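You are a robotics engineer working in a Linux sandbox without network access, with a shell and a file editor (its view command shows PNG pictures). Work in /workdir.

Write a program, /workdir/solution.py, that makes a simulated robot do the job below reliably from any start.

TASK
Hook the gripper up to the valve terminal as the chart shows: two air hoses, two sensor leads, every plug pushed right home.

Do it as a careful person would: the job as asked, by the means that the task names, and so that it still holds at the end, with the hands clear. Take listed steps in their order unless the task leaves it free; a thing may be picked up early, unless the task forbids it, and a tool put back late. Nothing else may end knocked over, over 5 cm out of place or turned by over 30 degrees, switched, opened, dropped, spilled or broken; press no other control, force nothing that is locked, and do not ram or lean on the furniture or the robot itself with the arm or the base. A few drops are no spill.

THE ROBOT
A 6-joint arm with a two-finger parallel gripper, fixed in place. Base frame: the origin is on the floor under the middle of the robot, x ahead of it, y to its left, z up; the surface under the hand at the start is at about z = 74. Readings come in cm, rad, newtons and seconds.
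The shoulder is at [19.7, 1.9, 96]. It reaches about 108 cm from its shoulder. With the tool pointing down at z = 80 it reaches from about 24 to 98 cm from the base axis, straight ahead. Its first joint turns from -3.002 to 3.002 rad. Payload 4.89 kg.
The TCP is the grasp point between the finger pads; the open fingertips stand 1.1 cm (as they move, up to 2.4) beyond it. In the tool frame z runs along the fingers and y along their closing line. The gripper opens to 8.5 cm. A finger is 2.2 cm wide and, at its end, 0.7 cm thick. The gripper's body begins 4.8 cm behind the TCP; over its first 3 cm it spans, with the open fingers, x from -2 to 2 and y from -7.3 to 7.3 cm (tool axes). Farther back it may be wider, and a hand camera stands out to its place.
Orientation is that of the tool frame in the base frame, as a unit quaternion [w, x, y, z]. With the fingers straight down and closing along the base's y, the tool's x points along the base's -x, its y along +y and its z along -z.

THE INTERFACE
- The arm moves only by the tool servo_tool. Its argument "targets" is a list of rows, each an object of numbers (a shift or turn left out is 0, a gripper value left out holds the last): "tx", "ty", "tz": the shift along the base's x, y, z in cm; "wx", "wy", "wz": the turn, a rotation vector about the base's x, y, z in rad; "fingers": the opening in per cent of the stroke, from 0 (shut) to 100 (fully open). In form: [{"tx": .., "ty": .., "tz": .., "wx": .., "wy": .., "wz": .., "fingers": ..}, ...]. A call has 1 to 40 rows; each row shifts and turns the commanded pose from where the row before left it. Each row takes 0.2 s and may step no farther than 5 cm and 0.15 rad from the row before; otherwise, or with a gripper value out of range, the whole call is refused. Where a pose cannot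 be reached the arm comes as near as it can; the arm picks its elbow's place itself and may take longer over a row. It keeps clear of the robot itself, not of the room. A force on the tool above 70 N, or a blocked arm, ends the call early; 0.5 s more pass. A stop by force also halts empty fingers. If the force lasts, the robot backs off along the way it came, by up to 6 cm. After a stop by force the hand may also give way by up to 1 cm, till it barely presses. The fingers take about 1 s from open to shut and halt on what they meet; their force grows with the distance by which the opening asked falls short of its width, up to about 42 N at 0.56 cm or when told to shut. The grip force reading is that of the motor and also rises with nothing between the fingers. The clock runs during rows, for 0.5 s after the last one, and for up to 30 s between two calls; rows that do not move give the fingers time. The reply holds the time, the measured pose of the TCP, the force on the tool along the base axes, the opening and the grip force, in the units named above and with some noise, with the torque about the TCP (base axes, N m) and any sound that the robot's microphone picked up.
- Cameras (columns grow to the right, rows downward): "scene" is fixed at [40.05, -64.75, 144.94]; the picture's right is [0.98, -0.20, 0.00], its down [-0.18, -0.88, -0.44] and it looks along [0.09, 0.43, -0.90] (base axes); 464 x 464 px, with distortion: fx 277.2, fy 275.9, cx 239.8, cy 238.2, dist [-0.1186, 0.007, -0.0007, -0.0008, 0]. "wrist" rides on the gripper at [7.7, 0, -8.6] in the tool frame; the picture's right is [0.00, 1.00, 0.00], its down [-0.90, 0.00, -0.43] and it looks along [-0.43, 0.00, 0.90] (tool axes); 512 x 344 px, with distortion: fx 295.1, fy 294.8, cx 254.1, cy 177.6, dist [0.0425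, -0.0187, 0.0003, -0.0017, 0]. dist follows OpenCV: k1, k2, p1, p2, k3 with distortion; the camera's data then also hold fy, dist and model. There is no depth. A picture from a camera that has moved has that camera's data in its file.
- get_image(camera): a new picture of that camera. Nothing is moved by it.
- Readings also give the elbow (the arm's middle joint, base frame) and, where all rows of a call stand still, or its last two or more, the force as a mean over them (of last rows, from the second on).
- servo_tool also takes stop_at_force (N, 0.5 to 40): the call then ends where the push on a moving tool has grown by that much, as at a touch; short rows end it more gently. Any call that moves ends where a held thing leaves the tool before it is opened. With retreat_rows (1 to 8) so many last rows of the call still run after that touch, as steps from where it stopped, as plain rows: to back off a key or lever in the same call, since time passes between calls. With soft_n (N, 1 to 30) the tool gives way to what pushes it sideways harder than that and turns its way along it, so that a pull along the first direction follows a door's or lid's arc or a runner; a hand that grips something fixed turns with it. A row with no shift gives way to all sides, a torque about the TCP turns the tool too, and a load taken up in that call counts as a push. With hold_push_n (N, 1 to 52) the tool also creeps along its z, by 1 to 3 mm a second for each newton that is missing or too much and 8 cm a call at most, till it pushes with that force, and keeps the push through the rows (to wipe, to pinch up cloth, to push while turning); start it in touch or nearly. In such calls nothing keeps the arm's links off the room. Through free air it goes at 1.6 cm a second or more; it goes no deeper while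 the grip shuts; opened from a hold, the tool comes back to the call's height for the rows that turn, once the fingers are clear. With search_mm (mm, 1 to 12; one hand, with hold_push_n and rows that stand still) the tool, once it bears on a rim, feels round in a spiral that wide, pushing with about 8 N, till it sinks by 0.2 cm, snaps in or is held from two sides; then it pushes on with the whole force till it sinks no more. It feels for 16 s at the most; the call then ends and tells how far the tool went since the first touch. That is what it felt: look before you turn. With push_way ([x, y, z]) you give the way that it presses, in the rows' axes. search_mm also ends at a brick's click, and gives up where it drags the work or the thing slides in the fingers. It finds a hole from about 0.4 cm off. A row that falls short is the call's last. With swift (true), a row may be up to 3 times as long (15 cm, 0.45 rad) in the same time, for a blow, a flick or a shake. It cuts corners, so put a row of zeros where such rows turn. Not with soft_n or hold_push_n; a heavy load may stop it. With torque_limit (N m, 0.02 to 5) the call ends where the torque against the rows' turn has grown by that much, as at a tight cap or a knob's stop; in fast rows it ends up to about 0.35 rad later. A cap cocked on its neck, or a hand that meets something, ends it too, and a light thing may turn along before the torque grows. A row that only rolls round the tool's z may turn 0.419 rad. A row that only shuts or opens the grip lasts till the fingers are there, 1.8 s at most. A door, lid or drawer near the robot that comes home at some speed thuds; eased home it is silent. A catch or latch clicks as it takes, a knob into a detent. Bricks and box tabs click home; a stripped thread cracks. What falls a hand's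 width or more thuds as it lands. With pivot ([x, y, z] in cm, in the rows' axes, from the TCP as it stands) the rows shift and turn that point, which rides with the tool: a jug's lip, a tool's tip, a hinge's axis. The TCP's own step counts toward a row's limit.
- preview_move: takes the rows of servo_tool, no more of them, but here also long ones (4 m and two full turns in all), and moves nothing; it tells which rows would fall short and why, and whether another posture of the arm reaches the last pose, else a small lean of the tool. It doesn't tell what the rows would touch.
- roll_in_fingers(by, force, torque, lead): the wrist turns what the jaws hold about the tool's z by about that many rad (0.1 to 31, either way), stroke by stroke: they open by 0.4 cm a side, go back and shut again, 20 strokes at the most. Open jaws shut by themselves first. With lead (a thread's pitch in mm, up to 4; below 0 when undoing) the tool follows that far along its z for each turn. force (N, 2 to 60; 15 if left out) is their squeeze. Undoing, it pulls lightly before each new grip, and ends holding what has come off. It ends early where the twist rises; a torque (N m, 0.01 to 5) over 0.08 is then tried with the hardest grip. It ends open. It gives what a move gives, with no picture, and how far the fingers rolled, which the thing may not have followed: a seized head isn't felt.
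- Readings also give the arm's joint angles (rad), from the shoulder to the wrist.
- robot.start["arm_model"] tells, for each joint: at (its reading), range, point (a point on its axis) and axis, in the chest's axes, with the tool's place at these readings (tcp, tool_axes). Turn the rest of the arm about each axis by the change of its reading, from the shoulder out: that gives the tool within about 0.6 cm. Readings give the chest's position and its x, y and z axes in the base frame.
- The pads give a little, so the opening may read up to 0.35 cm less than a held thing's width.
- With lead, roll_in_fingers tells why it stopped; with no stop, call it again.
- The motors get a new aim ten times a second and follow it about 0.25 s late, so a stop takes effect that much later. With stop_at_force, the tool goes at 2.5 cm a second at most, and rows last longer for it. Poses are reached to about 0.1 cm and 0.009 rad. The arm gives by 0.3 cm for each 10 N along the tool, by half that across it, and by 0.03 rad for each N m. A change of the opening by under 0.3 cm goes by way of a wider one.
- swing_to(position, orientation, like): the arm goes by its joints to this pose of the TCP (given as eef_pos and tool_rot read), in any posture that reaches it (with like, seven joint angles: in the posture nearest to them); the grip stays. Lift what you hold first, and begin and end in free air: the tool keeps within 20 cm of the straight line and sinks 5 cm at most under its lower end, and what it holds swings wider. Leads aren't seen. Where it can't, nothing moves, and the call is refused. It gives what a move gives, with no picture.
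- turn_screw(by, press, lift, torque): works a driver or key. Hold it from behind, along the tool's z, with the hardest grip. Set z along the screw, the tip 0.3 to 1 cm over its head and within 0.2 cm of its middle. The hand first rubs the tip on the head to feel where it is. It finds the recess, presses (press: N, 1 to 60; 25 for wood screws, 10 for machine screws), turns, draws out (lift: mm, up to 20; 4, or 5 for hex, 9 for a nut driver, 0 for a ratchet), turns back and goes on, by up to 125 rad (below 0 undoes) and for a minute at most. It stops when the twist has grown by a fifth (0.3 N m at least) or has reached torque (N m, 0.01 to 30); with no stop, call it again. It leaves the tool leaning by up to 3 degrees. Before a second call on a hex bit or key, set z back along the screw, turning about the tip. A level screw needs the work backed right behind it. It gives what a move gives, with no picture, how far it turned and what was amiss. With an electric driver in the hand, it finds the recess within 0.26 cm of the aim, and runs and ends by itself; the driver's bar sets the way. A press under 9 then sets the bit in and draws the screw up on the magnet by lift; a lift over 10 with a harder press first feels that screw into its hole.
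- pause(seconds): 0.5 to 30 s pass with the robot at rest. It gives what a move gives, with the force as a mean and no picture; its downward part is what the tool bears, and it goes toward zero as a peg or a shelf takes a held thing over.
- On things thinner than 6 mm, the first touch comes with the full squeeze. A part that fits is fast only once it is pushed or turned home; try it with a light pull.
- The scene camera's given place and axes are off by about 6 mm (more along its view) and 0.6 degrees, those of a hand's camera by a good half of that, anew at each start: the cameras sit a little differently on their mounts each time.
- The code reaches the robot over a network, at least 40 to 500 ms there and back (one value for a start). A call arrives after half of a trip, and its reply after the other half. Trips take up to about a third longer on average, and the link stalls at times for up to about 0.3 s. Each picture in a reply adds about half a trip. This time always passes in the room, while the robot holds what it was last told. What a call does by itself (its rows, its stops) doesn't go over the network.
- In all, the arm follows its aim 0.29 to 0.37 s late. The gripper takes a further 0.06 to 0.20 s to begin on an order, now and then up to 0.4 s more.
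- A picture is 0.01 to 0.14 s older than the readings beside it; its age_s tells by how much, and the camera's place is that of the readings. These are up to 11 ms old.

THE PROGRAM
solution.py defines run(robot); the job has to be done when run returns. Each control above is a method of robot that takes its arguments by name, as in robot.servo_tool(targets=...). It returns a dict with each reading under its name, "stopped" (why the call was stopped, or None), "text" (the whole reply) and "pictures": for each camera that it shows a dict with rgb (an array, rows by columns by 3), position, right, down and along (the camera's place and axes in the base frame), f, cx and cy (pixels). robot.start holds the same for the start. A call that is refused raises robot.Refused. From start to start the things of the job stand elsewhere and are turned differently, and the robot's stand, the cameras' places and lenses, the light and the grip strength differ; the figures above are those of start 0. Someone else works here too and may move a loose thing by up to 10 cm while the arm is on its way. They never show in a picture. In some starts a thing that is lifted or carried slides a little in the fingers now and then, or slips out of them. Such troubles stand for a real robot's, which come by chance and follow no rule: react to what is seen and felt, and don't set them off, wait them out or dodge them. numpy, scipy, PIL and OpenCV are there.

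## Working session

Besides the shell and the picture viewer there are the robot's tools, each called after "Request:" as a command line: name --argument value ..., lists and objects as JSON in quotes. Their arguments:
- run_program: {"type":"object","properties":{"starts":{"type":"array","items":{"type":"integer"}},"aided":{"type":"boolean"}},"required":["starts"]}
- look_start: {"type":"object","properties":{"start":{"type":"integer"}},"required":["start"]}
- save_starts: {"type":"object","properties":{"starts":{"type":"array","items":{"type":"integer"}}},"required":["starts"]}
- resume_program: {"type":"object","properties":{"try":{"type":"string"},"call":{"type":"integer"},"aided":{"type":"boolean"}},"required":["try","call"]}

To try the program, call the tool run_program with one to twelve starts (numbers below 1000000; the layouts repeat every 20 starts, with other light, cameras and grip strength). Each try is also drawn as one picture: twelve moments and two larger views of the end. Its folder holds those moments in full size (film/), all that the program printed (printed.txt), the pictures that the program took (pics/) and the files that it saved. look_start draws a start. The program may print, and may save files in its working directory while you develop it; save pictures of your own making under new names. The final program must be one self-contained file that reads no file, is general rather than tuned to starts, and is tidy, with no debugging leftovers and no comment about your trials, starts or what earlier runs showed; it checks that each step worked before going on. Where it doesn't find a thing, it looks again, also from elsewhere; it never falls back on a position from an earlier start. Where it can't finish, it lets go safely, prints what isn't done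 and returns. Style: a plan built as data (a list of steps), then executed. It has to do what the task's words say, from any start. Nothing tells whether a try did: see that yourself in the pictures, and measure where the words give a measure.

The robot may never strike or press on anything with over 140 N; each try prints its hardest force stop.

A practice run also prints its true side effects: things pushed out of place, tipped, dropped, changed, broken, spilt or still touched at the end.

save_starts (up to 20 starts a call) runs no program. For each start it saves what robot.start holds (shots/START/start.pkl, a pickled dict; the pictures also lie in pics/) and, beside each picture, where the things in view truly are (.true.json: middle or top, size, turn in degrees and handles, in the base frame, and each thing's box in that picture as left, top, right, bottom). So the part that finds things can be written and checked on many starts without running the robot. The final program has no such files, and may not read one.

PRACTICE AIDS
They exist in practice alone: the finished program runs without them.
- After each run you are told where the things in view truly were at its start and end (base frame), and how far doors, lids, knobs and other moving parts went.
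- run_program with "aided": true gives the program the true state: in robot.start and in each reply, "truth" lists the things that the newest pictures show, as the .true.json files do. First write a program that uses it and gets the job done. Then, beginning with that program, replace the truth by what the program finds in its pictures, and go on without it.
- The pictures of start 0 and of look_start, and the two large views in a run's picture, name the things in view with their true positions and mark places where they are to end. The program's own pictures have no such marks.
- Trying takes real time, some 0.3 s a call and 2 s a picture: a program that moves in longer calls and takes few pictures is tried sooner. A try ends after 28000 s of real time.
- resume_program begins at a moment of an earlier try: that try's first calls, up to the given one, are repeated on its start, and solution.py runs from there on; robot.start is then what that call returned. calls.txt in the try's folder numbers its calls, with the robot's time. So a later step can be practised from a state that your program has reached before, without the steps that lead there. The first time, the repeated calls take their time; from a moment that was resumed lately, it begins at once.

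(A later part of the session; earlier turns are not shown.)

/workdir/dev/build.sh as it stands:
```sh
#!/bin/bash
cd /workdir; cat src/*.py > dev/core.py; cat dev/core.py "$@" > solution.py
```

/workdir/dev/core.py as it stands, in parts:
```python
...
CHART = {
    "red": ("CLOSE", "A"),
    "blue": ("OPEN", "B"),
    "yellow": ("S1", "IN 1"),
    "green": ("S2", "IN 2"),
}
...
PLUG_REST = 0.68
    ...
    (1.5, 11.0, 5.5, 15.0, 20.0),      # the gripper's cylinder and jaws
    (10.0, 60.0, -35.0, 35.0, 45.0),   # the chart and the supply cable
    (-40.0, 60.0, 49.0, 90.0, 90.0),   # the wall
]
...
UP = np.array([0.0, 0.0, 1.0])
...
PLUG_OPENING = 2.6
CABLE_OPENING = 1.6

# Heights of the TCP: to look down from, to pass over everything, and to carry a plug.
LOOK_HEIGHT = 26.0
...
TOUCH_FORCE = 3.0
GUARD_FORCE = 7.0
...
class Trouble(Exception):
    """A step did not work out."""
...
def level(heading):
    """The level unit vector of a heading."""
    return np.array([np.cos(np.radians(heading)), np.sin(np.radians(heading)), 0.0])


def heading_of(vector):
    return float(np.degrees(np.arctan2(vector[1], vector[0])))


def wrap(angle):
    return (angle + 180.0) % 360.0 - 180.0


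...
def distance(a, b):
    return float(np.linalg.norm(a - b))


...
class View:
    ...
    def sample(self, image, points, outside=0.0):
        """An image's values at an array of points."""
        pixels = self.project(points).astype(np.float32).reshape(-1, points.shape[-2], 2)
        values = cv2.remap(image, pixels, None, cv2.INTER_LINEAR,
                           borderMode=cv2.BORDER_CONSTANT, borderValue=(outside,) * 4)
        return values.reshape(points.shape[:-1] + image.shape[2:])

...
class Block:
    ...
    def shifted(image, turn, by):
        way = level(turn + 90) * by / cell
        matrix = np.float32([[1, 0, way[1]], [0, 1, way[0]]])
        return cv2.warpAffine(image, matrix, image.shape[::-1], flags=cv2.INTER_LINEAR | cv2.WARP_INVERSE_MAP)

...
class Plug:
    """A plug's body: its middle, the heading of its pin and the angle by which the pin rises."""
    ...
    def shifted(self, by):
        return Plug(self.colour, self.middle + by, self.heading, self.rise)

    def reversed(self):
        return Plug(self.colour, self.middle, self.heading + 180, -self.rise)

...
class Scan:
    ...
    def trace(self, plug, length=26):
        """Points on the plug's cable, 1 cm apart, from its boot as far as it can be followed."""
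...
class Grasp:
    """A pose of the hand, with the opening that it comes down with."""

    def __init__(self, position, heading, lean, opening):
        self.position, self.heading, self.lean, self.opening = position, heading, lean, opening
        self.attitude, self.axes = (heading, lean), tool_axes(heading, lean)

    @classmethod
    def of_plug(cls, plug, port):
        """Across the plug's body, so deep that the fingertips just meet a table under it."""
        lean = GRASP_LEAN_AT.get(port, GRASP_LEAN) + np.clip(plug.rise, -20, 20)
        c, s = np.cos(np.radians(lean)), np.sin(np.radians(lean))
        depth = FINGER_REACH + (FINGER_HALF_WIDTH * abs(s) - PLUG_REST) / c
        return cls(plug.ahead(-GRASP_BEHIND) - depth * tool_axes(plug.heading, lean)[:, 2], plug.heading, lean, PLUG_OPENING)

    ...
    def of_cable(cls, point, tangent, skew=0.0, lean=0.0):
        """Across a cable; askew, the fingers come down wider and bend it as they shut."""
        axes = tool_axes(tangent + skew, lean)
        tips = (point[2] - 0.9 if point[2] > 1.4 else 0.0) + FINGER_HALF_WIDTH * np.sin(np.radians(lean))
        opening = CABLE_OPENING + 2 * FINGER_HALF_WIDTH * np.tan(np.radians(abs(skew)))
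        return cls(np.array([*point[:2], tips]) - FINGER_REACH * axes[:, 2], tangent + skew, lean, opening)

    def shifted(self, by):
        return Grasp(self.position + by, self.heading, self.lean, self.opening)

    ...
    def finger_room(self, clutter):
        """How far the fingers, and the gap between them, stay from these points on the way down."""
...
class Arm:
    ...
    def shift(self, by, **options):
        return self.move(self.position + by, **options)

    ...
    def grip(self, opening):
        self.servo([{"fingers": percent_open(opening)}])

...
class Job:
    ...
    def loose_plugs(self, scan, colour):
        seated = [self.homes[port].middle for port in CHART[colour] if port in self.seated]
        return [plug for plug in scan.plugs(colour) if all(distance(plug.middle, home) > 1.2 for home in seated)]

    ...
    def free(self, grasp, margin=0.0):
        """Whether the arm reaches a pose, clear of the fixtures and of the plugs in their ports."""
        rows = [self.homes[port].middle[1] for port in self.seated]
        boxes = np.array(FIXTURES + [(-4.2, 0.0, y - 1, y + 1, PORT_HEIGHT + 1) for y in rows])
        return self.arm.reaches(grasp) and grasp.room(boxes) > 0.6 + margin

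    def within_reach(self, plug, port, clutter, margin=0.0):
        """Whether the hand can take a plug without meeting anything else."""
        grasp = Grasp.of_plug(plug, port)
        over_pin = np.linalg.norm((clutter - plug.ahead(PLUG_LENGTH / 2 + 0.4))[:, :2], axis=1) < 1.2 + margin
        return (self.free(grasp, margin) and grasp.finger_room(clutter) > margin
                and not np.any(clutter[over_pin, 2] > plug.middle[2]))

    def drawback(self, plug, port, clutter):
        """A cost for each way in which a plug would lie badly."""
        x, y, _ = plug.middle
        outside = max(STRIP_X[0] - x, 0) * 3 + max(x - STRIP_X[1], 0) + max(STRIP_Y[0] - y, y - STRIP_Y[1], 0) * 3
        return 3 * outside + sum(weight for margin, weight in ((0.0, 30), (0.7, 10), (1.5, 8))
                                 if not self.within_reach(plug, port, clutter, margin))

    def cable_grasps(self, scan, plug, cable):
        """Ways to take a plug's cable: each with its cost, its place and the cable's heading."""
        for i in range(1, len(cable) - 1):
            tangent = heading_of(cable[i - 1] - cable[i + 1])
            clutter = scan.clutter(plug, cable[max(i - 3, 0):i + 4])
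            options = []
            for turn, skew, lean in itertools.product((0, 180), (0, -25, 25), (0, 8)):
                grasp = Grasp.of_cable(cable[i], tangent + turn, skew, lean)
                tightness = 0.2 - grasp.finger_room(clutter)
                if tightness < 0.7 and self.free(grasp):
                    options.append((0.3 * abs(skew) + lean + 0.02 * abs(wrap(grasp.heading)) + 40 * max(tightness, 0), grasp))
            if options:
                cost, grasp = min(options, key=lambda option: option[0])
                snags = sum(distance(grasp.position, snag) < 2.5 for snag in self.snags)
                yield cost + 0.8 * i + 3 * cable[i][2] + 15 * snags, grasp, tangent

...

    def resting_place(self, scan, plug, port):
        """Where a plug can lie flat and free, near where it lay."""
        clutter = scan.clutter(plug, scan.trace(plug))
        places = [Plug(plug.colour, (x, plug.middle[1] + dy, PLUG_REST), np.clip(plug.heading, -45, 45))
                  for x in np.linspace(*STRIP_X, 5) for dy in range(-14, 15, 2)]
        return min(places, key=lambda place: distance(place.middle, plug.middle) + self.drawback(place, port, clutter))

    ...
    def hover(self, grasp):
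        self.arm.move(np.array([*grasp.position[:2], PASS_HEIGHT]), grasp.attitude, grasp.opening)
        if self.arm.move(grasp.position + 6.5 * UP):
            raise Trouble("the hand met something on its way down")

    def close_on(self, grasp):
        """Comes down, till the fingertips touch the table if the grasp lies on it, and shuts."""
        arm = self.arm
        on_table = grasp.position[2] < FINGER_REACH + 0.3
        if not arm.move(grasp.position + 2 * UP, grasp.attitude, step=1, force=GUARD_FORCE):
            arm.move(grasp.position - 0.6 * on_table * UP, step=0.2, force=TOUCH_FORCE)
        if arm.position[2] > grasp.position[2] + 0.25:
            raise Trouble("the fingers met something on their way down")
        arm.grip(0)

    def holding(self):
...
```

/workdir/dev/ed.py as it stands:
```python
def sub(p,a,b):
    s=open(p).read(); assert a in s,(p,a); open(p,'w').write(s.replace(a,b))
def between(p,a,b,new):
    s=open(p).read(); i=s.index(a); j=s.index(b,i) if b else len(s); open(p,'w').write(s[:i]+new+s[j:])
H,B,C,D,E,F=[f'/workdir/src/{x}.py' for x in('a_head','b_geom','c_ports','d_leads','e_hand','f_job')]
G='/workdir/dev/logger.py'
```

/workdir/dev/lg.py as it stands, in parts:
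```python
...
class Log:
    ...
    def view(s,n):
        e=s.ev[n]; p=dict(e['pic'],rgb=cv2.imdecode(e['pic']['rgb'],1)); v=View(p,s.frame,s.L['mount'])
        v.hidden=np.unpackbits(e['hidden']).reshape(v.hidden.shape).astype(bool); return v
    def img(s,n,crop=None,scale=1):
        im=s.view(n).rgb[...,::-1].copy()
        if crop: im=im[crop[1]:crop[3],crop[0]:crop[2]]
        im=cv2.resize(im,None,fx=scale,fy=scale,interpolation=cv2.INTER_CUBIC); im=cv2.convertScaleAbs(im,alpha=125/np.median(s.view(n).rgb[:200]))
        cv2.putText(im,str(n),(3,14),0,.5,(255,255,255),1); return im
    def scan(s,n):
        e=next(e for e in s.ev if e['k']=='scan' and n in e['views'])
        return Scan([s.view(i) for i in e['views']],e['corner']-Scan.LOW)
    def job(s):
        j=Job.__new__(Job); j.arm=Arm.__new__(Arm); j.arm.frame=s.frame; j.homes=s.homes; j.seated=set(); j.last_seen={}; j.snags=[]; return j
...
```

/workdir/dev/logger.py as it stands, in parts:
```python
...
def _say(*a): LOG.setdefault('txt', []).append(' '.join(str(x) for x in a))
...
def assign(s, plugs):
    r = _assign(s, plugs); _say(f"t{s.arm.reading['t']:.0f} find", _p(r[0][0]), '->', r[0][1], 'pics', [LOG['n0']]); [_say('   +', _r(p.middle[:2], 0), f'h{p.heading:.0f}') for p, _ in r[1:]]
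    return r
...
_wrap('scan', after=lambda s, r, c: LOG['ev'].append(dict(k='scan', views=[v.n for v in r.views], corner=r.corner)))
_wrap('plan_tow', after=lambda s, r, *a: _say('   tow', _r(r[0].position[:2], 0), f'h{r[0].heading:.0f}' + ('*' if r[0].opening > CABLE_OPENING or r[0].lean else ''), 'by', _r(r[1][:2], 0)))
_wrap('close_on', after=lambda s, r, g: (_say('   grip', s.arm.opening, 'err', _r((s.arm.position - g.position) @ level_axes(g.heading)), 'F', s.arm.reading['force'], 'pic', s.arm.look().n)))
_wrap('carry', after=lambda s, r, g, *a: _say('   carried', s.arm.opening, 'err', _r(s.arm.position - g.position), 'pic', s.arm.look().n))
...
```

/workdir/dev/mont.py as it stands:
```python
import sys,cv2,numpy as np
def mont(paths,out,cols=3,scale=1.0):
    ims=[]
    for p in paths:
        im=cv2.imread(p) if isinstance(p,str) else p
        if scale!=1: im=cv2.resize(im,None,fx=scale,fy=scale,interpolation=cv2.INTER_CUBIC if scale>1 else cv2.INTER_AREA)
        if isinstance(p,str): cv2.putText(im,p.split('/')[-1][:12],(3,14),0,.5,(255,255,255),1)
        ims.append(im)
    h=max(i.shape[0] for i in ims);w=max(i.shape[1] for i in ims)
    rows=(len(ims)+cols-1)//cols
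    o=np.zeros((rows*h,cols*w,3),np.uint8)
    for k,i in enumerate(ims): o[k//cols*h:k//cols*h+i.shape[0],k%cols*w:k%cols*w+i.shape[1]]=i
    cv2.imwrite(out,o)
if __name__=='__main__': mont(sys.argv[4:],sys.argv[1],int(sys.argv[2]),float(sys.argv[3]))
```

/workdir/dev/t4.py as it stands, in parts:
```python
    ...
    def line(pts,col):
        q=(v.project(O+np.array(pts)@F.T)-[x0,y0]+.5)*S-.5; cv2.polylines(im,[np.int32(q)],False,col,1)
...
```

Request:
run_program --starts '[25,20,27,29,35,33]'

```text
start 25: the program ran to its end; ended at 44 s after 33 calls; force stops 0; side effects: none; picture: runs/017_start25/film.png
truly, at the start (base frame, cm): yellow sensor lead middle [91.9, -9.0, 74.3]; blue air hose middle [71.8, -12.0, 74.3]; blue plug middle [82.6, -17.2, 74.7], turned -127.0 degrees; blue plug middle [79.7, -21.0, 74.7], turned -127.0 degrees; red air hose middle [38.5, -33.8, 74.3]; red plug middle [48.0, -40.9, 74.7], turned -138.0 degrees; red plug middle [44.5, -44.1, 74.7], turned -138.0 degrees; green sensor lead middle [36.9, -58.0, 74.3]; green plug middle [48.8, -65.4, 74.6], turned -132.0 degrees; green plug middle [45.5, -69.0, 74.6], turned -132.0 degrees
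truly, at the end (base frame, cm): yellow sensor lead middle [91.9, -9.0, 74.3]; blue air hose middle [71.8, -12.0, 74.3]; blue plug middle [82.6, -17.2, 74.7], turned -127.0 degrees; blue plug middle [79.7, -21.0, 74.7], turned -127.0 degrees; red air hose middle [38.5, -33.8, 74.3]; red plug middle [48.0, -40.9, 74.7], turned -138.0 degrees; red plug middle [44.5, -44.1, 74.7], turned -138.0 degrees; green sensor lead middle [37.6, -57.8, 74.3]; green plug middle [49.6, -65.7, 74.6], turned -133.0 degrees; green plug middle [45.5, -69.0, 74.6], turned -132.0 degrees; t-nut middle [9.2, -71.4, 75.4], turned -49.0 degrees
stop [(1, 2, np.float64(2.42), np.float64(2.44), 0.34, 1.4, -0.2, 'stopped in row 1: the held thing left the tool; the commanded pose is ')]
2

start 20: the program ran to its end; ended at 101 s after 67 calls; force stops 0; side effects: none; picture: runs/017_start20/film.png
truly, at the start (base frame, cm): yellow sensor lead middle [59.4, -18.4, 74.3]; yellow plug middle [72.4, -23.4, 74.6], turned -121.0 degrees; blue air hose middle [38.5, -17.7, 74.3]; blue plug middle [50.2, -20.5, 74.7], turned -115.0 degrees; blue plug middle [48.2, -24.9, 74.7], turned -115.0 degrees; red air hose middle [21.6, -38.1, 74.3]; red plug middle [33.4, -39.5, 74.7], turned -108.0 degrees; red plug middle [31.9, -44.1, 74.7], turned -108.0 degrees; green sensor lead middle [23.6, -52.9, 74.3]; green plug middle [30.0, -65.4, 74.6], turned -163.0 degrees; green plug middle [25.4, -66.8, 74.6], turned -163.0 degrees
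truly, at the end (base frame, cm): yellow sensor lead middle [59.4, -18.4, 74.3]; yellow plug middle [72.4, -23.4, 74.6], turned -121.0 degrees; red air hose middle [21.6, -38.1, 74.3]; green sensor lead middle [24.5, -53.2, 74.3]; green plug middle [31.2, -66.0, 74.6], turned -163.0 degrees; green plug middle [25.4, -66.8, 74.6], turned -163.0 degrees
stop [(1, 1, np.float64(2.43), np.float64(2.44), 0.35, 0.3, -0.5, 'stopped in row 1: the held thing left the tool; the commanded pose is ')]
10

start 27: the program ran to its end; ended at 1164 s after 578 calls; force stops 0; side effects: none; picture: runs/017_start27/film.png
truly, at the start (base frame, cm): yellow sensor lead middle [80.8, -5.3, 74.3]; yellow plug middle [91.1, -14.8, 74.6], turned -142.0 degrees; yellow plug middle [87.3, -17.7, 74.6], turned -142.0 degrees; blue air hose middle [58.5, -15.1, 74.3]; blue plug middle [67.3, -23.2, 74.7], turned -144.0 degrees; blue plug middle [63.5, -26.0, 74.7], turned -144.0 degrees; red air hose middle [32.4, -41.1, 74.3]; red plug middle [40.4, -50.0, 74.7], turned -150.0 degrees; red plug middle [36.3, -52.4, 74.7], turned -150.0 degrees; green sensor lead middle [23.2, -60.6, 74.3]; green plug middle [37.1, -62.5, 74.6], turned -108.0 degrees; green plug middle [35.6, -67.1, 74.6], turned -108.0 degrees; t-nut middle [2.1, -71.4, 75.4], turned -49.0 degrees; knurled screw middle [8.8, -80.3, 76.5], turned -135.0 degrees
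truly, at the end (base frame, cm): yellow sensor lead middle [80.8, -5.3, 74.3]; yellow plug middle [91.1, -14.8, 74.6], turned -142.0 degrees; yellow plug middle [87.3, -17.7, 74.6], turned -142.0 degrees; blue air hose middle [58.5, -15.1, 74.3]; blue plug middle [67.3, -23.2, 74.7], turned -144.0 degrees; blue plug middle [63.5, -26.0, 74.7], turned -144.0 degrees; red air hose middle [32.4, -41.1, 74.3]; red plug middle [40.4, -50.0, 74.7], turned -150.0 degrees; red plug middle [36.3, -52.4, 74.7], turned -150.0 degrees; green sensor lead middle [23.4, -60.3, 74.3]; green plug middle [37.4, -62.2, 74.6], turned -106.0 degrees; green plug middle [35.9, -66.4, 74.6], turned -107.0 degrees
120

start 29: the program ran to its end; ended at 126 s after 67 calls; force stops 0; side effects: none; picture: runs/017_start29/film.png
truly, at the start (base frame, cm): yellow sensor lead middle [67.0, -7.6, 74.3]; yellow plug middle [74.2, -19.6, 74.6], turned -159.0 degrees; blue air hose middle [46.4, -9.9, 74.3]; blue plug middle [57.7, -13.8, 74.7], turned -121.0 degrees; blue plug middle [55.3, -18.0, 74.7], turned -120.0 degrees; red air hose middle [28.1, -32.0, 74.3]; red plug middle [34.5, -42.1, 74.7], turned -159.0 degrees; red plug middle [30.0, -43.8, 74.7], turned -159.0 degrees; green sensor lead middle [21.2, -46.1, 74.3]; green plug middle [32.1, -54.8, 74.6], turned -170.0 degrees; green plug middle [27.3, -55.7, 74.6], turned -170.0 degrees; hook-up chart middle [72.8, -46.4, 92.8], turned -123.0 degrees
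truly, at the end (base frame, cm): red air hose middle [28.1, -32.0, 74.3]; red plug middle [34.5, -42.1, 74.7], turned -159.0 degrees; red plug middle [30.0, -43.8, 74.7], turned -159.0 degrees; green sensor lead middle [21.3, -46.9, 74.3]; green plug middle [32.1, -54.8, 74.6], turned -170.0 degrees; green plug middle [24.9, -59.5, 74.6], turned 176.0 degrees; knurled screw middle [-1.8, -76.7, 76.5], turned -135.0 degrees
stop [(1, 1, np.float64(2.43), np.float64(2.44), 0.37, 2.9, -0.8, 'stopped in row 1: the held thing left the tool; the commanded pose is ')]
10

start 35: the program ran to its end; ended at 776 s after 443 calls; force stops 0; side effects: none; picture: runs/017_start35/film.png
truly, at the start (base frame, cm): yellow sensor lead middle [68.4, -12.2, 74.2]; yellow plug middle [81.8, -16.1, 74.6], turned -116.0 degrees; yellow plug middle [79.7, -20.4, 74.6], turned -116.0 degrees; blue air hose middle [63.2, -23.2, 74.3]; blue plug middle [72.9, -30.3, 74.7], turned -137.0 degrees; blue plug middle [69.4, -33.5, 74.7], turned -137.0 degrees; red air hose middle [37.0, -48.9, 74.3]; red plug middle [43.3, -59.1, 74.7], turned -160.0 degrees; red plug middle [38.8, -60.7, 74.7], turned -160.0 degrees; green sensor lead middle [31.2, -69.1, 74.3]; green plug middle [45.2, -70.1, 74.6], turned -104.0 degrees; green plug middle [44.0, -74.7, 74.6], turned -104.0 degrees; t-nut middle [5.7, -82.0, 75.4], turned -49.0 degrees
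truly, at the end (base frame, cm): yellow sensor lead middle [68.4, -12.2, 74.2]; yellow plug middle [81.8, -16.1, 74.6], turned -116.0 degrees; yellow plug middle [79.7, -20.4, 74.6], turned -116.0 degrees; blue air hose middle [63.2, -23.2, 74.3]; blue plug middle [72.9, -30.3, 74.7], turned -137.0 degrees; blue plug middle [69.4, -33.5, 74.7], turned -137.0 degrees; red air hose middle [37.0, -48.9, 74.3]; red plug middle [43.3, -59.1, 74.7], turned -160.0 degrees; red plug middle [38.8, -60.7, 74.7], turned -160.0 degrees; green sensor lead middle [31.9, -68.8, 74.3]; green plug middle [46.2, -70.2, 74.6], turned -105.0 degrees; green plug middle [44.3, -74.7, 74.6], turned -103.0 degrees; knurled screw middle [12.4, -90.9, 76.5], turned -135.0 degrees; hook-up chart middle [83.0, -71.0, 92.8], turned -131.0 degrees; t-nut middle [5.7, -82.0, 75.4], turned -49.0 degrees
stop [(1, 2, np.float64(2.42), np.float64(2.43), 0.34, 4.7, -0.2, 'stopped in row 1: the held thing left the tool; the commanded pose is ')]
90

start 33: the program ran to its end; ended at 952 s after 578 calls; force stops 0; side effects: none; picture: runs/017_start33/film.png
truly, at the start (base frame, cm): yellow sensor lead middle [68.8, -18.6, 74.3]; yellow plug middle [82.7, -20.8, 74.6], turned -109.0 degrees; yellow plug middle [81.1, -25.3, 74.6], turned -109.0 degrees; blue air hose middle [55.7, -15.6, 74.4]; blue plug middle [67.5, -18.0, 74.7], turned -112.0 degrees; blue plug middle [65.6, -22.5, 74.7], turned -113.0 degrees; red air hose middle [24.6, -49.7, 74.3]; red plug middle [36.6, -48.9, 74.7], turned -98.0 degrees; red plug middle [35.9, -53.7, 74.7], turned -98.0 degrees; green sensor lead middle [21.9, -61.5, 74.3]; green plug middle [34.6, -67.3, 74.6], turned -125.0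 degrees; green plug middle [31.9, -71.3, 74.6], turned -125.0 degrees
truly, at the end (base frame, cm): yellow sensor lead middle [68.8, -18.6, 74.3]; yellow plug middle [82.7, -20.8, 74.6], turned -109.0 degrees; yellow plug middle [81.1, -25.3, 74.6], turned -109.0 degrees; blue air hose middle [55.7, -15.6, 74.4]; blue plug middle [67.5, -18.0, 74.7], turned -112.0 degrees; blue plug middle [65.6, -22.5, 74.7], turned -113.0 degrees; red air hose middle [24.6, -49.7, 74.3]; red plug middle [36.6, -48.9, 74.7], turned -98.0 degrees; red plug middle [35.9, -53.7, 74.7], turned -98.0 degrees; green sensor lead middle [22.0, -61.6, 74.3]; green plug middle [34.4, -68.0, 74.6], turned -127.0 degrees; green plug middle [32.0, -71.2, 74.6], turned -124.0 degrees; knurled screw middle [5.3, -83.8, 76.5], turned -135.0 degrees; t-nut middle [-1.4, -75.0, 75.4], turned -49.0 degrees; screw holder middle [1.7, -87.3, 75.1], turned -135.0 degrees; t-nut middle [-6.4, -79.9, 75.4], turned -45.0 degrees
120
```

```bash
cd /workdir; cat > dev/x2s.py <<'E'
import glob,sys,numpy as np
R=[eval(l.replace('np.float64','')) for f in glob.glob(f'runs/{sys.argv[1]}_*/x.txt') for l in open(f) if l.strip()]
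for v in sorted({r[0] for r in R}):
    for name,sel in (('near',lambda i:i<=1),('mid',lambda i:1<i<4),('far',lambda i:i>=4)):
        S=[r for r in R if r[0]==v and sel(r[1])]
        if not S: continue
        A=np.array([r[2:7] for r in S])
        print(v,name,len(S),'z',A[:,1].mean().round(2),'w',np.percentile(A[:,2],[0,10,50,90,100]).round(2),'F',np.percentile(A[:,3],[0,50,100]).round(0),'fz max',A[:,4].max(),'stops',sum(r[7]!='None' for r in S))
print([r for r in R if r[7]!='None' or r[4]<0.1])
E
python3 dev/x2s.py 017
```

```text
0 near 41 z 2.43 w [0.18 0.19 0.23 0.33 0.9 ] F [16. 44. 44.] fz max 1.0 stops 0
0 mid 26 z 2.42 w [0.22 0.24 0.28 0.33 0.37] F [20. 43. 44.] fz max 0.6 stops 0
0 far 23 z 2.43 w [0.3  0.3  0.34 0.37 0.38] F [19. 31. 44.] fz max 1.1 stops 0
1 near 28 z 2.43 w [0.34 0.35 0.36 0.38 0.39] F [0. 4. 6.] fz max 1.2 stops 2
1 mid 32 z 2.43 w [0.32 0.34 0.36 0.38 0.4 ] F [ 0.  3. 20.] fz max 0.7 stops 2
1 far 30 z 2.43 w [0.35 0.35 0.38 0.41 0.43] F [1. 3. 7.] fz max 0.9 stops 0
2 near 29 z 2.54 w [0.   0.2  0.25 0.31 0.33] F [19. 43. 44.] fz max 1.1 stops 0
2 mid 28 z 2.52 w [0.26 0.27 0.29 0.32 0.38] F [20. 44. 44.] fz max 0.6 stops 0
2 far 29 z 2.53 w [0.26 0.27 0.31 0.33 0.39] F [19. 43. 44.] fz max 1.1 stops 0
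3 near 35 z 2.46 w [0.02 0.2  0.26 0.66 0.89] F [20. 27. 44.] fz max 0.8 stops 0
3 mid 29 z 2.43 w [0.22 0.23 0.27 0.33 0.36] F [20. 44. 44.] fz max 1.2 stops 0
3 far 22 z 2.43 w [0.29 0.3  0.33 0.37 0.38] F [19. 44. 44.] fz max 1.9 stops 0
[(1, 2, 2.42, 2.44, 0.34, 1.4, -0.2, 'stopped in row 1: the held thing left the tool; the commanded pose is '), (1, 1, 2.43, 2.44, 0.35, 0.3, -0.5, 'stopped in row 1: the held thing left the tool; the commanded pose is '), (2, 1, 2.86, 2.98, 0.0, 24.9, 1.1, 'None'), (3, 1, 3.42, 3.37, 0.02, 25.0, 0.5, 'None'), (1, 1, 2.43, 2.44, 0.37, 2.9, -0.8, 'stopped in row 1: the held thing left the tool; the commanded pose is '), (1, 2, 2.42, 2.43, 0.34, 4.7, -0.2, 'stopped in row 1: the held thing left the tool; the commanded pose is ')]
```

```bash
cd /workdir/dev && python3 - <<'E'
from ed import *
between(F,'    def cable_grasps','    def resting_place','''    def handholds(self, scan, plug, port, cable):
        """Ways to take a plug's body or, less gladly, its cable: each with its cost and the lead's heading."""
        places = [(0.0, plug.heading, cable[:4], [Grasp.of_plug(end, port) for end in (plug, plug.reversed())])]
        for i in range(3, len(cable) - 1):
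            tangent = heading_of(cable[i - 1] - cable[i + 1])
            grasps = [Grasp.of_cable(cable[i], tangent + turn, skew, lean)
                      for turn, skew, lean in itertools.product((0, 180), (0, -25, 25), (0, 8))]
            places.append((15 + 0.8 * i + 3 * cable[i][2], tangent, cable[i - 3:i + 4], grasps))
        for first, tangent, stretch, grasps in places:
            clutter = scan.clutter(plug, stretch)
            options = []
            for grasp in grasps:
                tightness = 0.2 - grasp.finger_room(clutter)
                if tightness < 0.7 and self.free(grasp):
                    skew = abs(wrap(2 * (grasp.heading - tangent))) / 2
                    cost = 0.3 * skew + 0.5 * grasp.lean + 0.02 * abs(wrap(grasp.heading)) + 40 * max(tightness, 0)
                    options.append((cost, grasp))
            if options:
                cost, grasp = min(options, key=lambda option: option[0])
                snags = sum(distance(grasp.position, snag) < 2.5 for snag in self.snags)
                yield first + cost + 15 * snags, grasp, tangent

    def plan_tow(self, scan, plug, port):
        """The grasp and the pull that bring a plug best into the open."""
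        cable = scan.trace(plug)
        clutter = scan.clutter(plug, cable)
        anchors = [self.homes[name].middle for name in CHART[plug.colour] if name in self.seated]
        lying = Plug(plug.colour, [*plug.middle[:2], PLUG_REST], plug.heading)
        best, lowest = None, np.inf
        for first, grasp, tangent in self.handholds(scan, plug, port, cable):
            for length, turn in itertools.product((4, 6, 8, 11, 14, 17, 20, 24), range(-80, 81, 16)):
                pull = -length * level(tangent + turn)
                cost = first + length * (1 + abs(turn) / 120)
                cost += sum(3 * max(distance(grasp.position + pull, a) - distance(grasp.position, a), 0) for a in anchors)
                path = [grasp.shifted(part * pull + 1.5 * UP) for part in (0.25, 0.5, 0.75, 1)]
                if cost >= lowest or path[-1].position[0] < -32 or not all(self.free(g, -0.2) for g in path):
                    continue
                cost += self.drawback(lying.shifted(pull), port, clutter) + 4 * sum(g.finger_room(clutter) < 0 for g in path)
                if cost < lowest:
                    best, lowest = (grasp, pull), cost
        if best is None:
            raise Trouble(f"the hand cannot get at the {plug.colour} plug or its cable")
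        return best

    def tow(self, scan, plug, port):
        """Draws a plug into the open, low over the table; its cable is stiff enough to keep its shape."""
        arm = self.arm
        grasp, pull = self.plan_tow(scan, plug, port)
        self.snags.append(grasp.position)
        self.hover(grasp)
        self.close_on(grasp)
        stopped = arm.shift(1.5 * UP, force=GUARD_FORCE) or arm.shift(pull, step=2, force=GUARD_FORCE)
        arm.shift((grasp.position[2] + 0.3 - arm.position[2]) * UP, step=0.5, force=TOUCH_FORCE)
        arm.grip(max(grasp.opening, CABLE_OPENING + 0.4))
        self.last_seen[plug.colour] = plug.middle + arm.position - grasp.position
        if stopped:
            raise Trouble(f"the {plug.colour} lead would not come further")

''')
sub(F,'        arm.grip(0)\n','        arm.grip(grasp.closing)\n')
sub(E,'''    """A pose of the hand, with the opening that it comes down with."""

    def __init__(self, position, heading, lean, opening):
        self.position, self.heading, self.lean, self.opening = position, heading, lean, opening
''','''    """A pose of the hand, with the opening that it comes down with and the one that it closes to."""

    def __init__(self, position, heading, lean, opening=PLUG_OPENING, closing=0.0):
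        self.position, self.heading, self.lean = position, heading, lean
        self.opening, self.closing = opening, closing
''')
sub(E,'plug.heading, lean, PLUG_OPENING)','plug.heading, lean)')
sub(E,'tangent + skew, lean, opening)','tangent + skew, lean, opening, CABLE_CLOSING)')
sub(E,'self.heading, self.lean, self.opening)','self.heading, self.lean, self.opening, self.closing)')
sub(H,'CABLE_OPENING = 1.6\n','CABLE_OPENING = 1.6\nCABLE_CLOSING = 0.26\n')
sub(G,"('*' if r[0].opening > CABLE_OPENING or r[0].lean else '')","(' CABLE' if r[0].closing else '')")
sub(G,"_say('   grip', s.arm.opening,","_say('   grip', str(s.arm.opening) + (f\"/{s.arm.reading['grip_force']:.0f}N\" if g.closing else ''),")
E
./build.sh dev/logger.py; cat > t10.py <<'E'
from lg import *
import time
for d,n,c,seated in (('015_start25',80,'green',6),('015_start25',55,'yellow',4),('015_start34',65,'yellow',4),('015_start34',90,'green',6),('015_start28',91,'green',6),('015_start28',96,'green',6),('015_start31',46,'yellow',4),('015_start27',46,'yellow',4),('015_start28',35,'blue',2),('014_start30',88,'green',6)):
    L=Log(d); j=L.job(); sc=L.scan(n)
    j.seated=set([p for c_ in CHART for p in CHART[c_]][:seated])
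    for plug,port in j.assign(j.loose_plugs(sc,c)[:2]):
        t=time.time()
        try:
            g,p=j.plan_tow(sc,plug,port); print(d,n,c,plug.middle[:2].round(),round(plug.heading),'reach',j.within_reach(plug,port,sc.clutter(plug,sc.trace(plug,3))),'->',g.position[:2].round(),round(g.heading),'cable' if g.closing else 'body',p[:2].round(),f'{time.time()-t:.1f}s')
        except Trouble as e: print(d,n,e)
E
python3 t10.py
```

```text
015_start25 80 green [  6. -32.] 4 reach False -> [  1. -32.] 2 cable [-14.  -0.] 0.6s
015_start25 80 green [  6. -37.] 3 reach False -> [  1. -37.] 3 cable [-14.  -1.] 0.6s
015_start25 55 yellow [ 8. 30.] -25 reach False -> [ 2. 33.] -27 cable [-14.   3.] 0.7s
015_start25 55 yellow [10. 35.] -24 reach False -> [-2. 41.] 152 cable [-20.  -1.] 0.4s
015_start34 65 yellow [13. 34.] -1 reach False -> [ 2. 34.] -1 cable [-20.   0.] 0.7s
015_start34 65 yellow [13. 39.] -1 reach False -> [-3. 39.] 1 cable [-20.  -0.] 0.7s
015_start34 90 green [  9. -32.] 29 reach False -> [  3. -36.] 29 cable [-17.  -4.] 0.9s
015_start34 90 green [ 12. -36.] 28 reach False -> [  5. -41.] 32 cable [-20.  -0.] 1.4s
015_start28 91 green [ 11. -30.] -33 reach False -> [ -7. -17.] -1 cable [-20.   0.] 0.6s
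015_start28 91 green [  9. -33.] -34 reach False -> [  2. -29.] -34 cable [-16.   5.] 1.1s
015_start28 96 green [ -8. -28.] -27 reach True -> [ -9. -28.] -27 body [-4.  2.] 0.2s
015_start28 96 green [ 11. -30.] -31 reach False -> [ -9. -12.] 42 cable [-19.  -6.] 0.2s
015_start31 46 yellow [11. 36.] 8 reach False -> [ 3. 35.] 10 cable [-20.  -3.] 0.9s
015_start31 46 yellow [11. 41.] 8 reach False -> [ 0. 40.] 10 cable [-20.  -3.] 1.0s
015_start27 46 yellow [ 5. 34.] -6 reach False -> [-2. 35.] -6 cable [-11.   1.] 0.5s
015_start27 46 yellow [ 5. 39.] -5 reach True -> [ 5. 39.] -5 body [-15.  -8.] 0.3s
015_start28 35 blue [ 4. 23.] 22 reach False -> [-5. 20.] 24 cable [-10.  -4.] 0.6s
015_start28 35 blue [ 2. 28.] 22 reach True -> [ 1. 27.] 22 body [-10.  -4.] 0.3s
014_start30 88 green [ 13. -36.] 34 reach False -> [  7. -41.] 32 cable [-20.  -0.] 1.4s
014_start30 88 green [ 16. -39.] 33 reach False -> [ 12. -43.] 41 cable [-24.   3.] 1.7s
```

```bash
cd /workdir/dev && python3 - <<'E'
from lg import *
ims=[]
for d,ns in (('014_start23',(32,37,42,50,62,67)),('014_start30',(32,44,52)),('014_start33',(27,40,53)),('014_start32',(41,49,62)),('013_start6',(32,40,50))):
    L=Log(d)
    for n in ns:
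        while L.ev[n]['k']!='pic' or L.ev[n]['tag']!='scan' and L.ev[n]['tag']!='find': n+=1
        im=cv2.resize(L.img(n),None,fx=.75,fy=.75,interpolation=cv2.INTER_AREA); cv2.putText(im,d,(40,14),0,.45,(255,255,255),1); ims.append(im)
ims+= [ims[0]*0]*2
cv2.imwrite('../v/a.png',np.vstack([np.hstack(ims[i:i+4]) for i in range(0,20,4)]))
E
```

```text
(no output)
```

View /workdir/v/a.png

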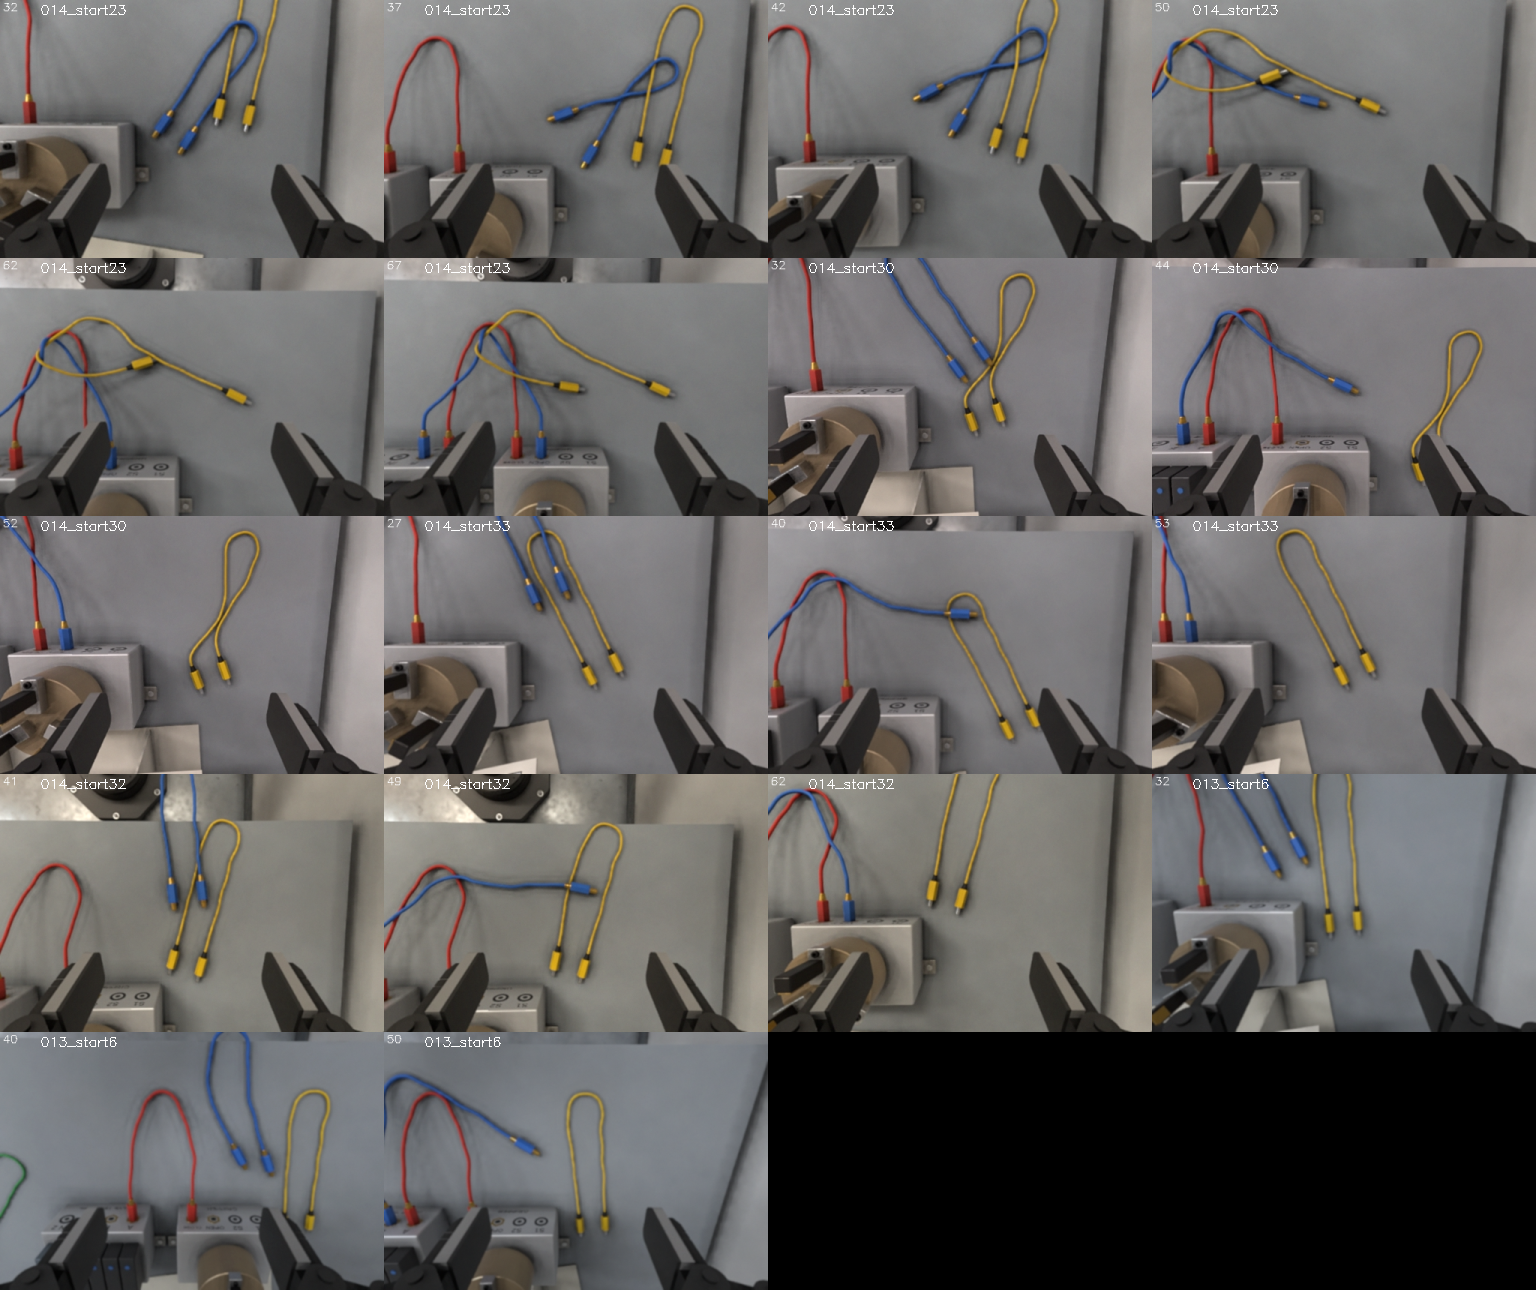

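```bash
cd /workdir && ls shots | head -30; python3 - <<'E'
import json,glob
for f in sorted(glob.glob('shots/*/pics/*.true.json'))[:60]:
    d=json.load(open(f)); d=d if isinstance(d,list) else d.get('things',d)
    for t in d:
        if 'chart' in str(t.get('name','')): print(f.split('/')[1],t)
E
cd dev; python3 - <<'E'
from lg import *
import re
ims=[]
for d in ('015_start29','015_start20','015_start28','015_start34'):
    L=Log(d); ims+= [L.img(0),L.img(1)]
cv2.imwrite('../v/a.png',np.vstack([np.hstack(ims[i:i+2]) for i in range(0,8,2)]))
E
```

```text
0
1
10
11
12
13
14
15
16
17
18
19
2
3
4
5
6
7
8
9
13 {'name': 'hook-up chart', 'centre': [77.8, -58.2, 92.8], 'size': [42.0, 19.3, 37.5], 'yaw': -123.0, 'tilt': 0, 'foot_top_z': [74.0, 111.5], 'box': [275, 28, 491, 238]}
13 {'name': 'hook-up chart', 'centre': [77.8, -58.2, 92.8], 'size': [42.0, 19.3, 37.5], 'yaw': -123.0, 'tilt': 0, 'foot_top_z': [74.0, 111.5], 'box': [-15, 154, 234, 359]}
4 {'name': 'hook-up chart', 'centre': [76.4, -54.1, 92.8], 'size': [42.0, 19.3, 37.5], 'yaw': -130.0, 'tilt': 0, 'foot_top_z': [74.0, 111.5], 'box': [154, 182, 267, 285]}
4 {'name': 'hook-up chart', 'centre': [76.4, -54.1, 92.8], 'size': [42.0, 19.3, 37.5], 'yaw': -130.0, 'tilt': 0, 'foot_top_z': [74.0, 111.5], 'box': [109, 198, 348, 358]}
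```

View /workdir/v/a.png

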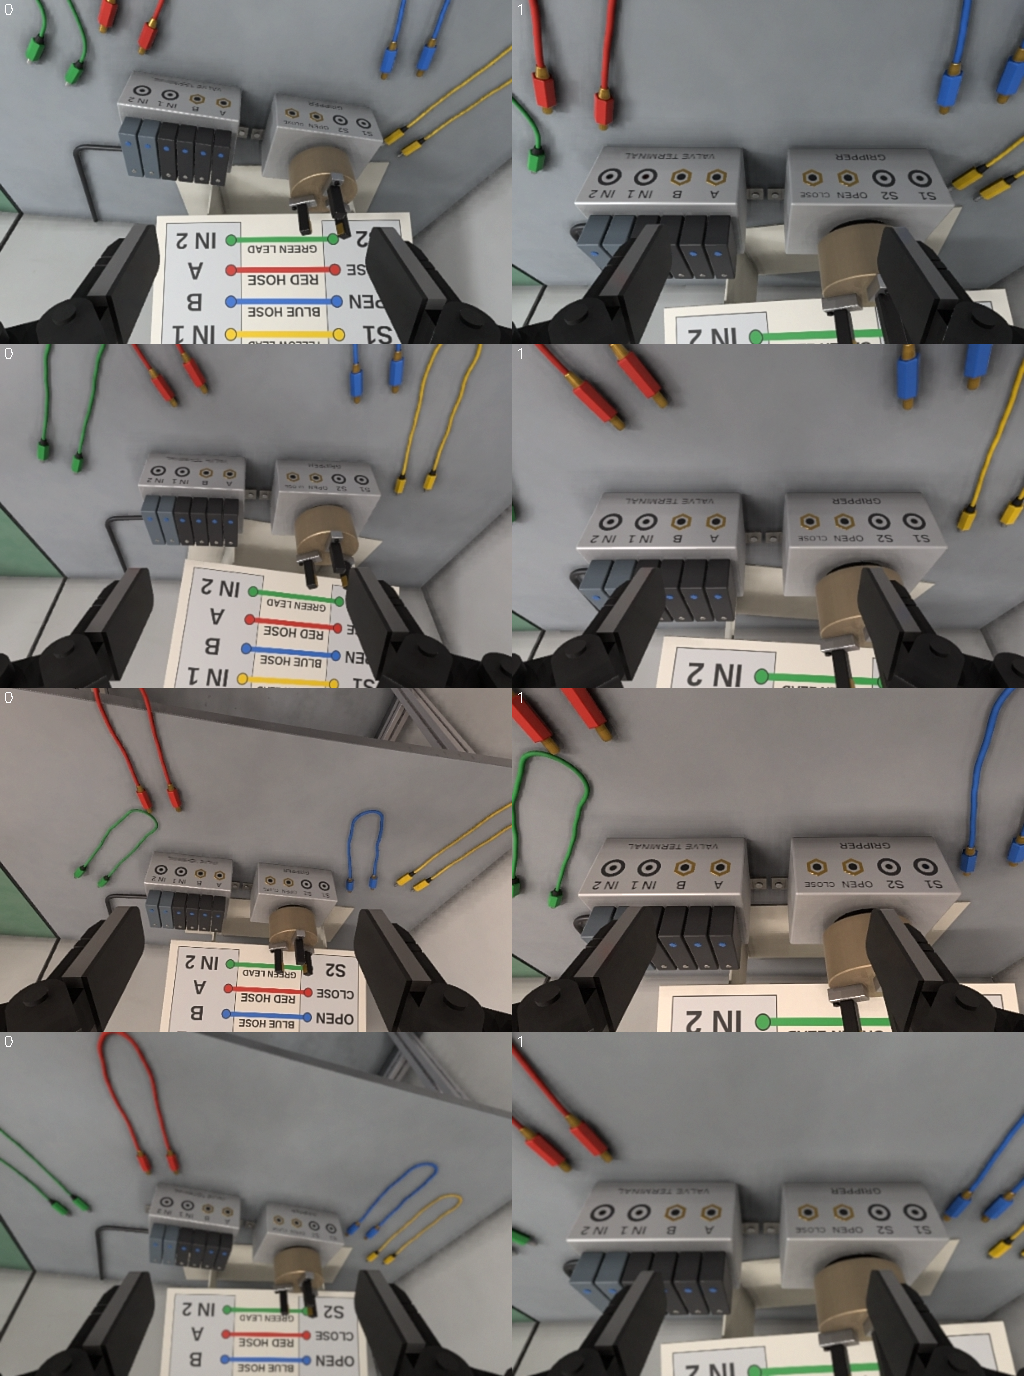

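```bash
cd /workdir/dev && python3 - <<'E'
from lg import *
ims=[]
S=8
for d in ('015_start25','015_start20','015_start28','015_start34','015_start29','015_start35'):
    L=Log(d); row=[]
    xs=np.arange(30,-8,-1/S); 
    for side in (1,-1):
        ys=np.arange(48,10,-1/S) if side>0 else np.arange(-10,-48,-1/S)
        X,Y=np.meshgrid(xs,ys,indexing='ij'); G=np.dstack([X,Y,np.full_like(X,0.4)])
        best=None
        for n,e in enumerate(L.ev):
            if e['k']=='pic' and e['tag'] in('scan','find') :
                v=L.view(n); im=v.rgb.astype(np.float32); im[v.hidden]=np.nan
                o=v.sample(im,G,np.nan); sc=np.isfinite(o[:int(25*S),:,0]).mean()+0.01*abs(v.position[1])
                if best is None or sc>best[0]: best=(sc,o,v.position)
        o=np.nan_to_num(best[1]); o=np.clip(o*125/np.median(o[o>0]),0,255).astype(np.uint8)[...,::-1].copy()
        for x in (0,10,20): cv2.line(o,(0,int((30-x)*S)),(400,int((30-x)*S)),(0,0,255),1)
        for y in (20,30,40): c=int((ys[0]-side*y)*S); cv2.line(o,(c,0),(c,400),(0,0,255),1)
        cv2.putText(o,d[4:]+str(best[2].round()),(3,14),0,.4,(0,255,255),1); row.append(o)
    ims.append(np.hstack(row))
cv2.imwrite('../v/a.png',np.vstack([np.hstack(ims[i:i+2]) for i in range(0,6,2)]))
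E
```

```text
(no output)
```

View /workdir/v/a.png

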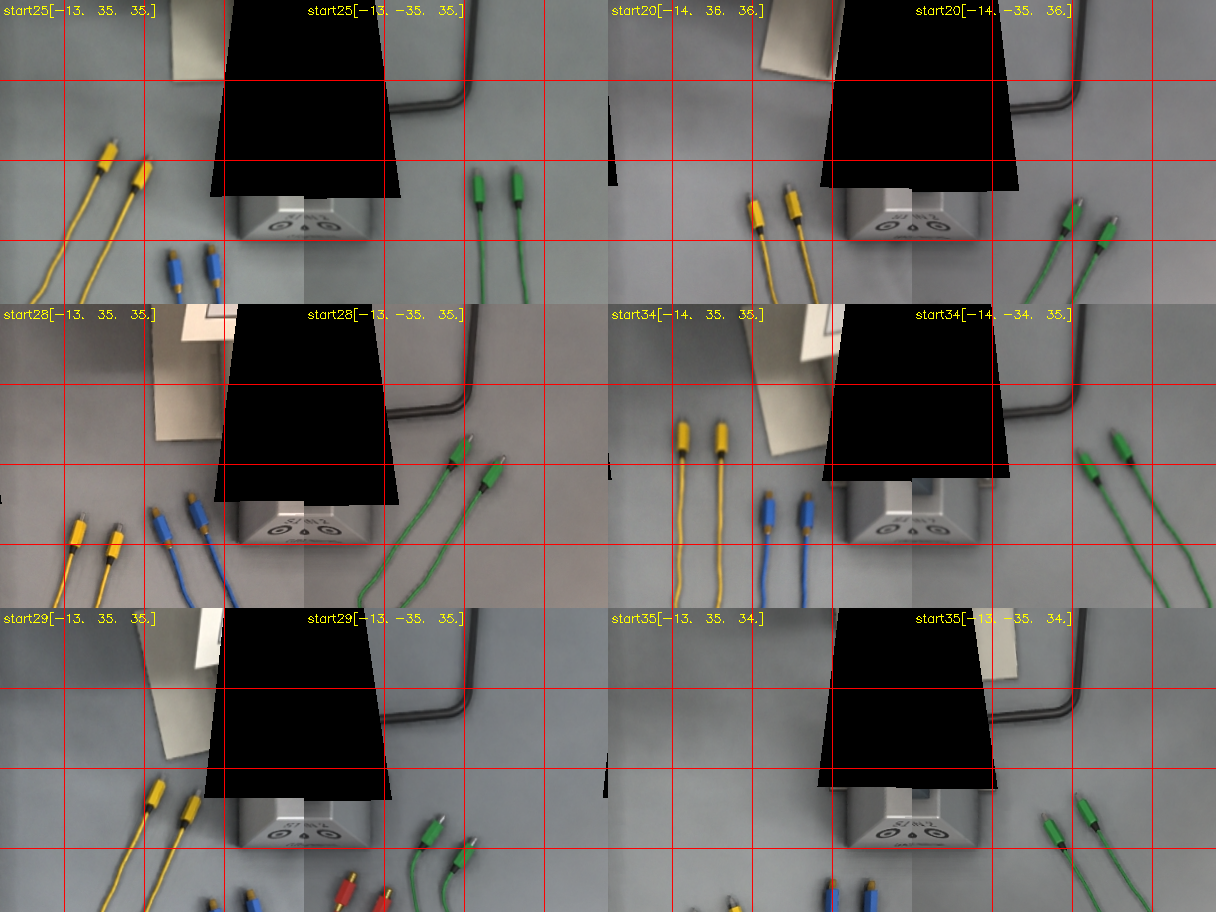

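```bash
cd /workdir/dev && python3 - <<'E'
from ed import *
sub(H,'''    (10.0, 60.0, -35.0, 35.0, 45.0),   # the chart and the supply cable
''','''    (10.0, 60.0, -27.0, 32.0, 45.0),   # the chart
    (15.0, 60.0, -32.0, -17.0, 2.0),   # the supply cable
''')
E
./build.sh dev/logger.py; python3 t10.py
```

```text
015_start25 80 green [  6. -32.] 4 reach True -> [  5. -32.] 4 body [-14.  -1.] 0.3s
015_start25 80 green [  6. -37.] 3 reach True -> [  6. -37.] 3 body [-14.  -1.] 0.3s
015_start25 55 yellow [ 8. 30.] -25 reach False -> [ 2. 33.] -27 cable [-14.   3.] 0.7s
015_start25 55 yellow [10. 35.] -24 reach False -> [-2. 41.] 152 cable [-20.  -1.] 0.4s
015_start34 65 yellow [13. 34.] -1 reach False -> [ 3. 34.] -1 cable [-20.   0.] 0.7s
015_start34 65 yellow [13. 39.] -1 reach False -> [-3. 39.] 1 cable [-20.  -0.] 0.7s
015_start34 90 green [  9. -32.] 29 reach True -> [  9. -32.] 29 body [-17.  -4.] 0.3s
015_start34 90 green [ 12. -36.] 28 reach True -> [ 11. -36.] 28 body [-20.   1.] 0.4s
015_start28 91 green [ 11. -30.] -33 reach False -> [ -7. -17.] -1 cable [-20.   0.] 0.7s
015_start28 91 green [  9. -33.] -34 reach False -> [  3. -30.] -34 cable [-16.   5.] 1.1s
015_start28 96 green [ -8. -28.] -27 reach True -> [ -9. -28.] -27 body [-4.  2.] 0.2s
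015_start28 96 green [ 11. -30.] -31 reach False -> [ -9. -12.] 42 cable [-19.  -6.] 0.2s
015_start31 46 yellow [11. 36.] 8 reach False -> [ 4. 36.] 8 cable [-20.  -3.] 1.0s
015_start31 46 yellow [11. 41.] 8 reach False -> [ 0. 40.] 10 cable [-20.  -3.] 1.0s
015_start27 46 yellow [ 5. 34.] -6 reach True -> [ 4. 34.] -6 body [-11.   1.] 0.2s
015_start27 46 yellow [ 5. 39.] -5 reach True -> [ 5. 39.] -5 body [-15.  -8.] 0.3s
015_start28 35 blue [ 4. 23.] 22 reach False -> [-5. 20.] 24 cable [-10.  -4.] 0.6s
015_start28 35 blue [ 2. 28.] 22 reach True -> [ 1. 27.] 22 body [-10.  -4.] 0.3s
014_start30 88 green [ 13. -36.] 34 reach True -> [ 13. -36.] 34 body [-20.  -1.] 0.6s
014_start30 88 green [ 16. -39.] 33 reach True -> [ 16. -40.] 33 body [-23.   6.] 1.1s
```

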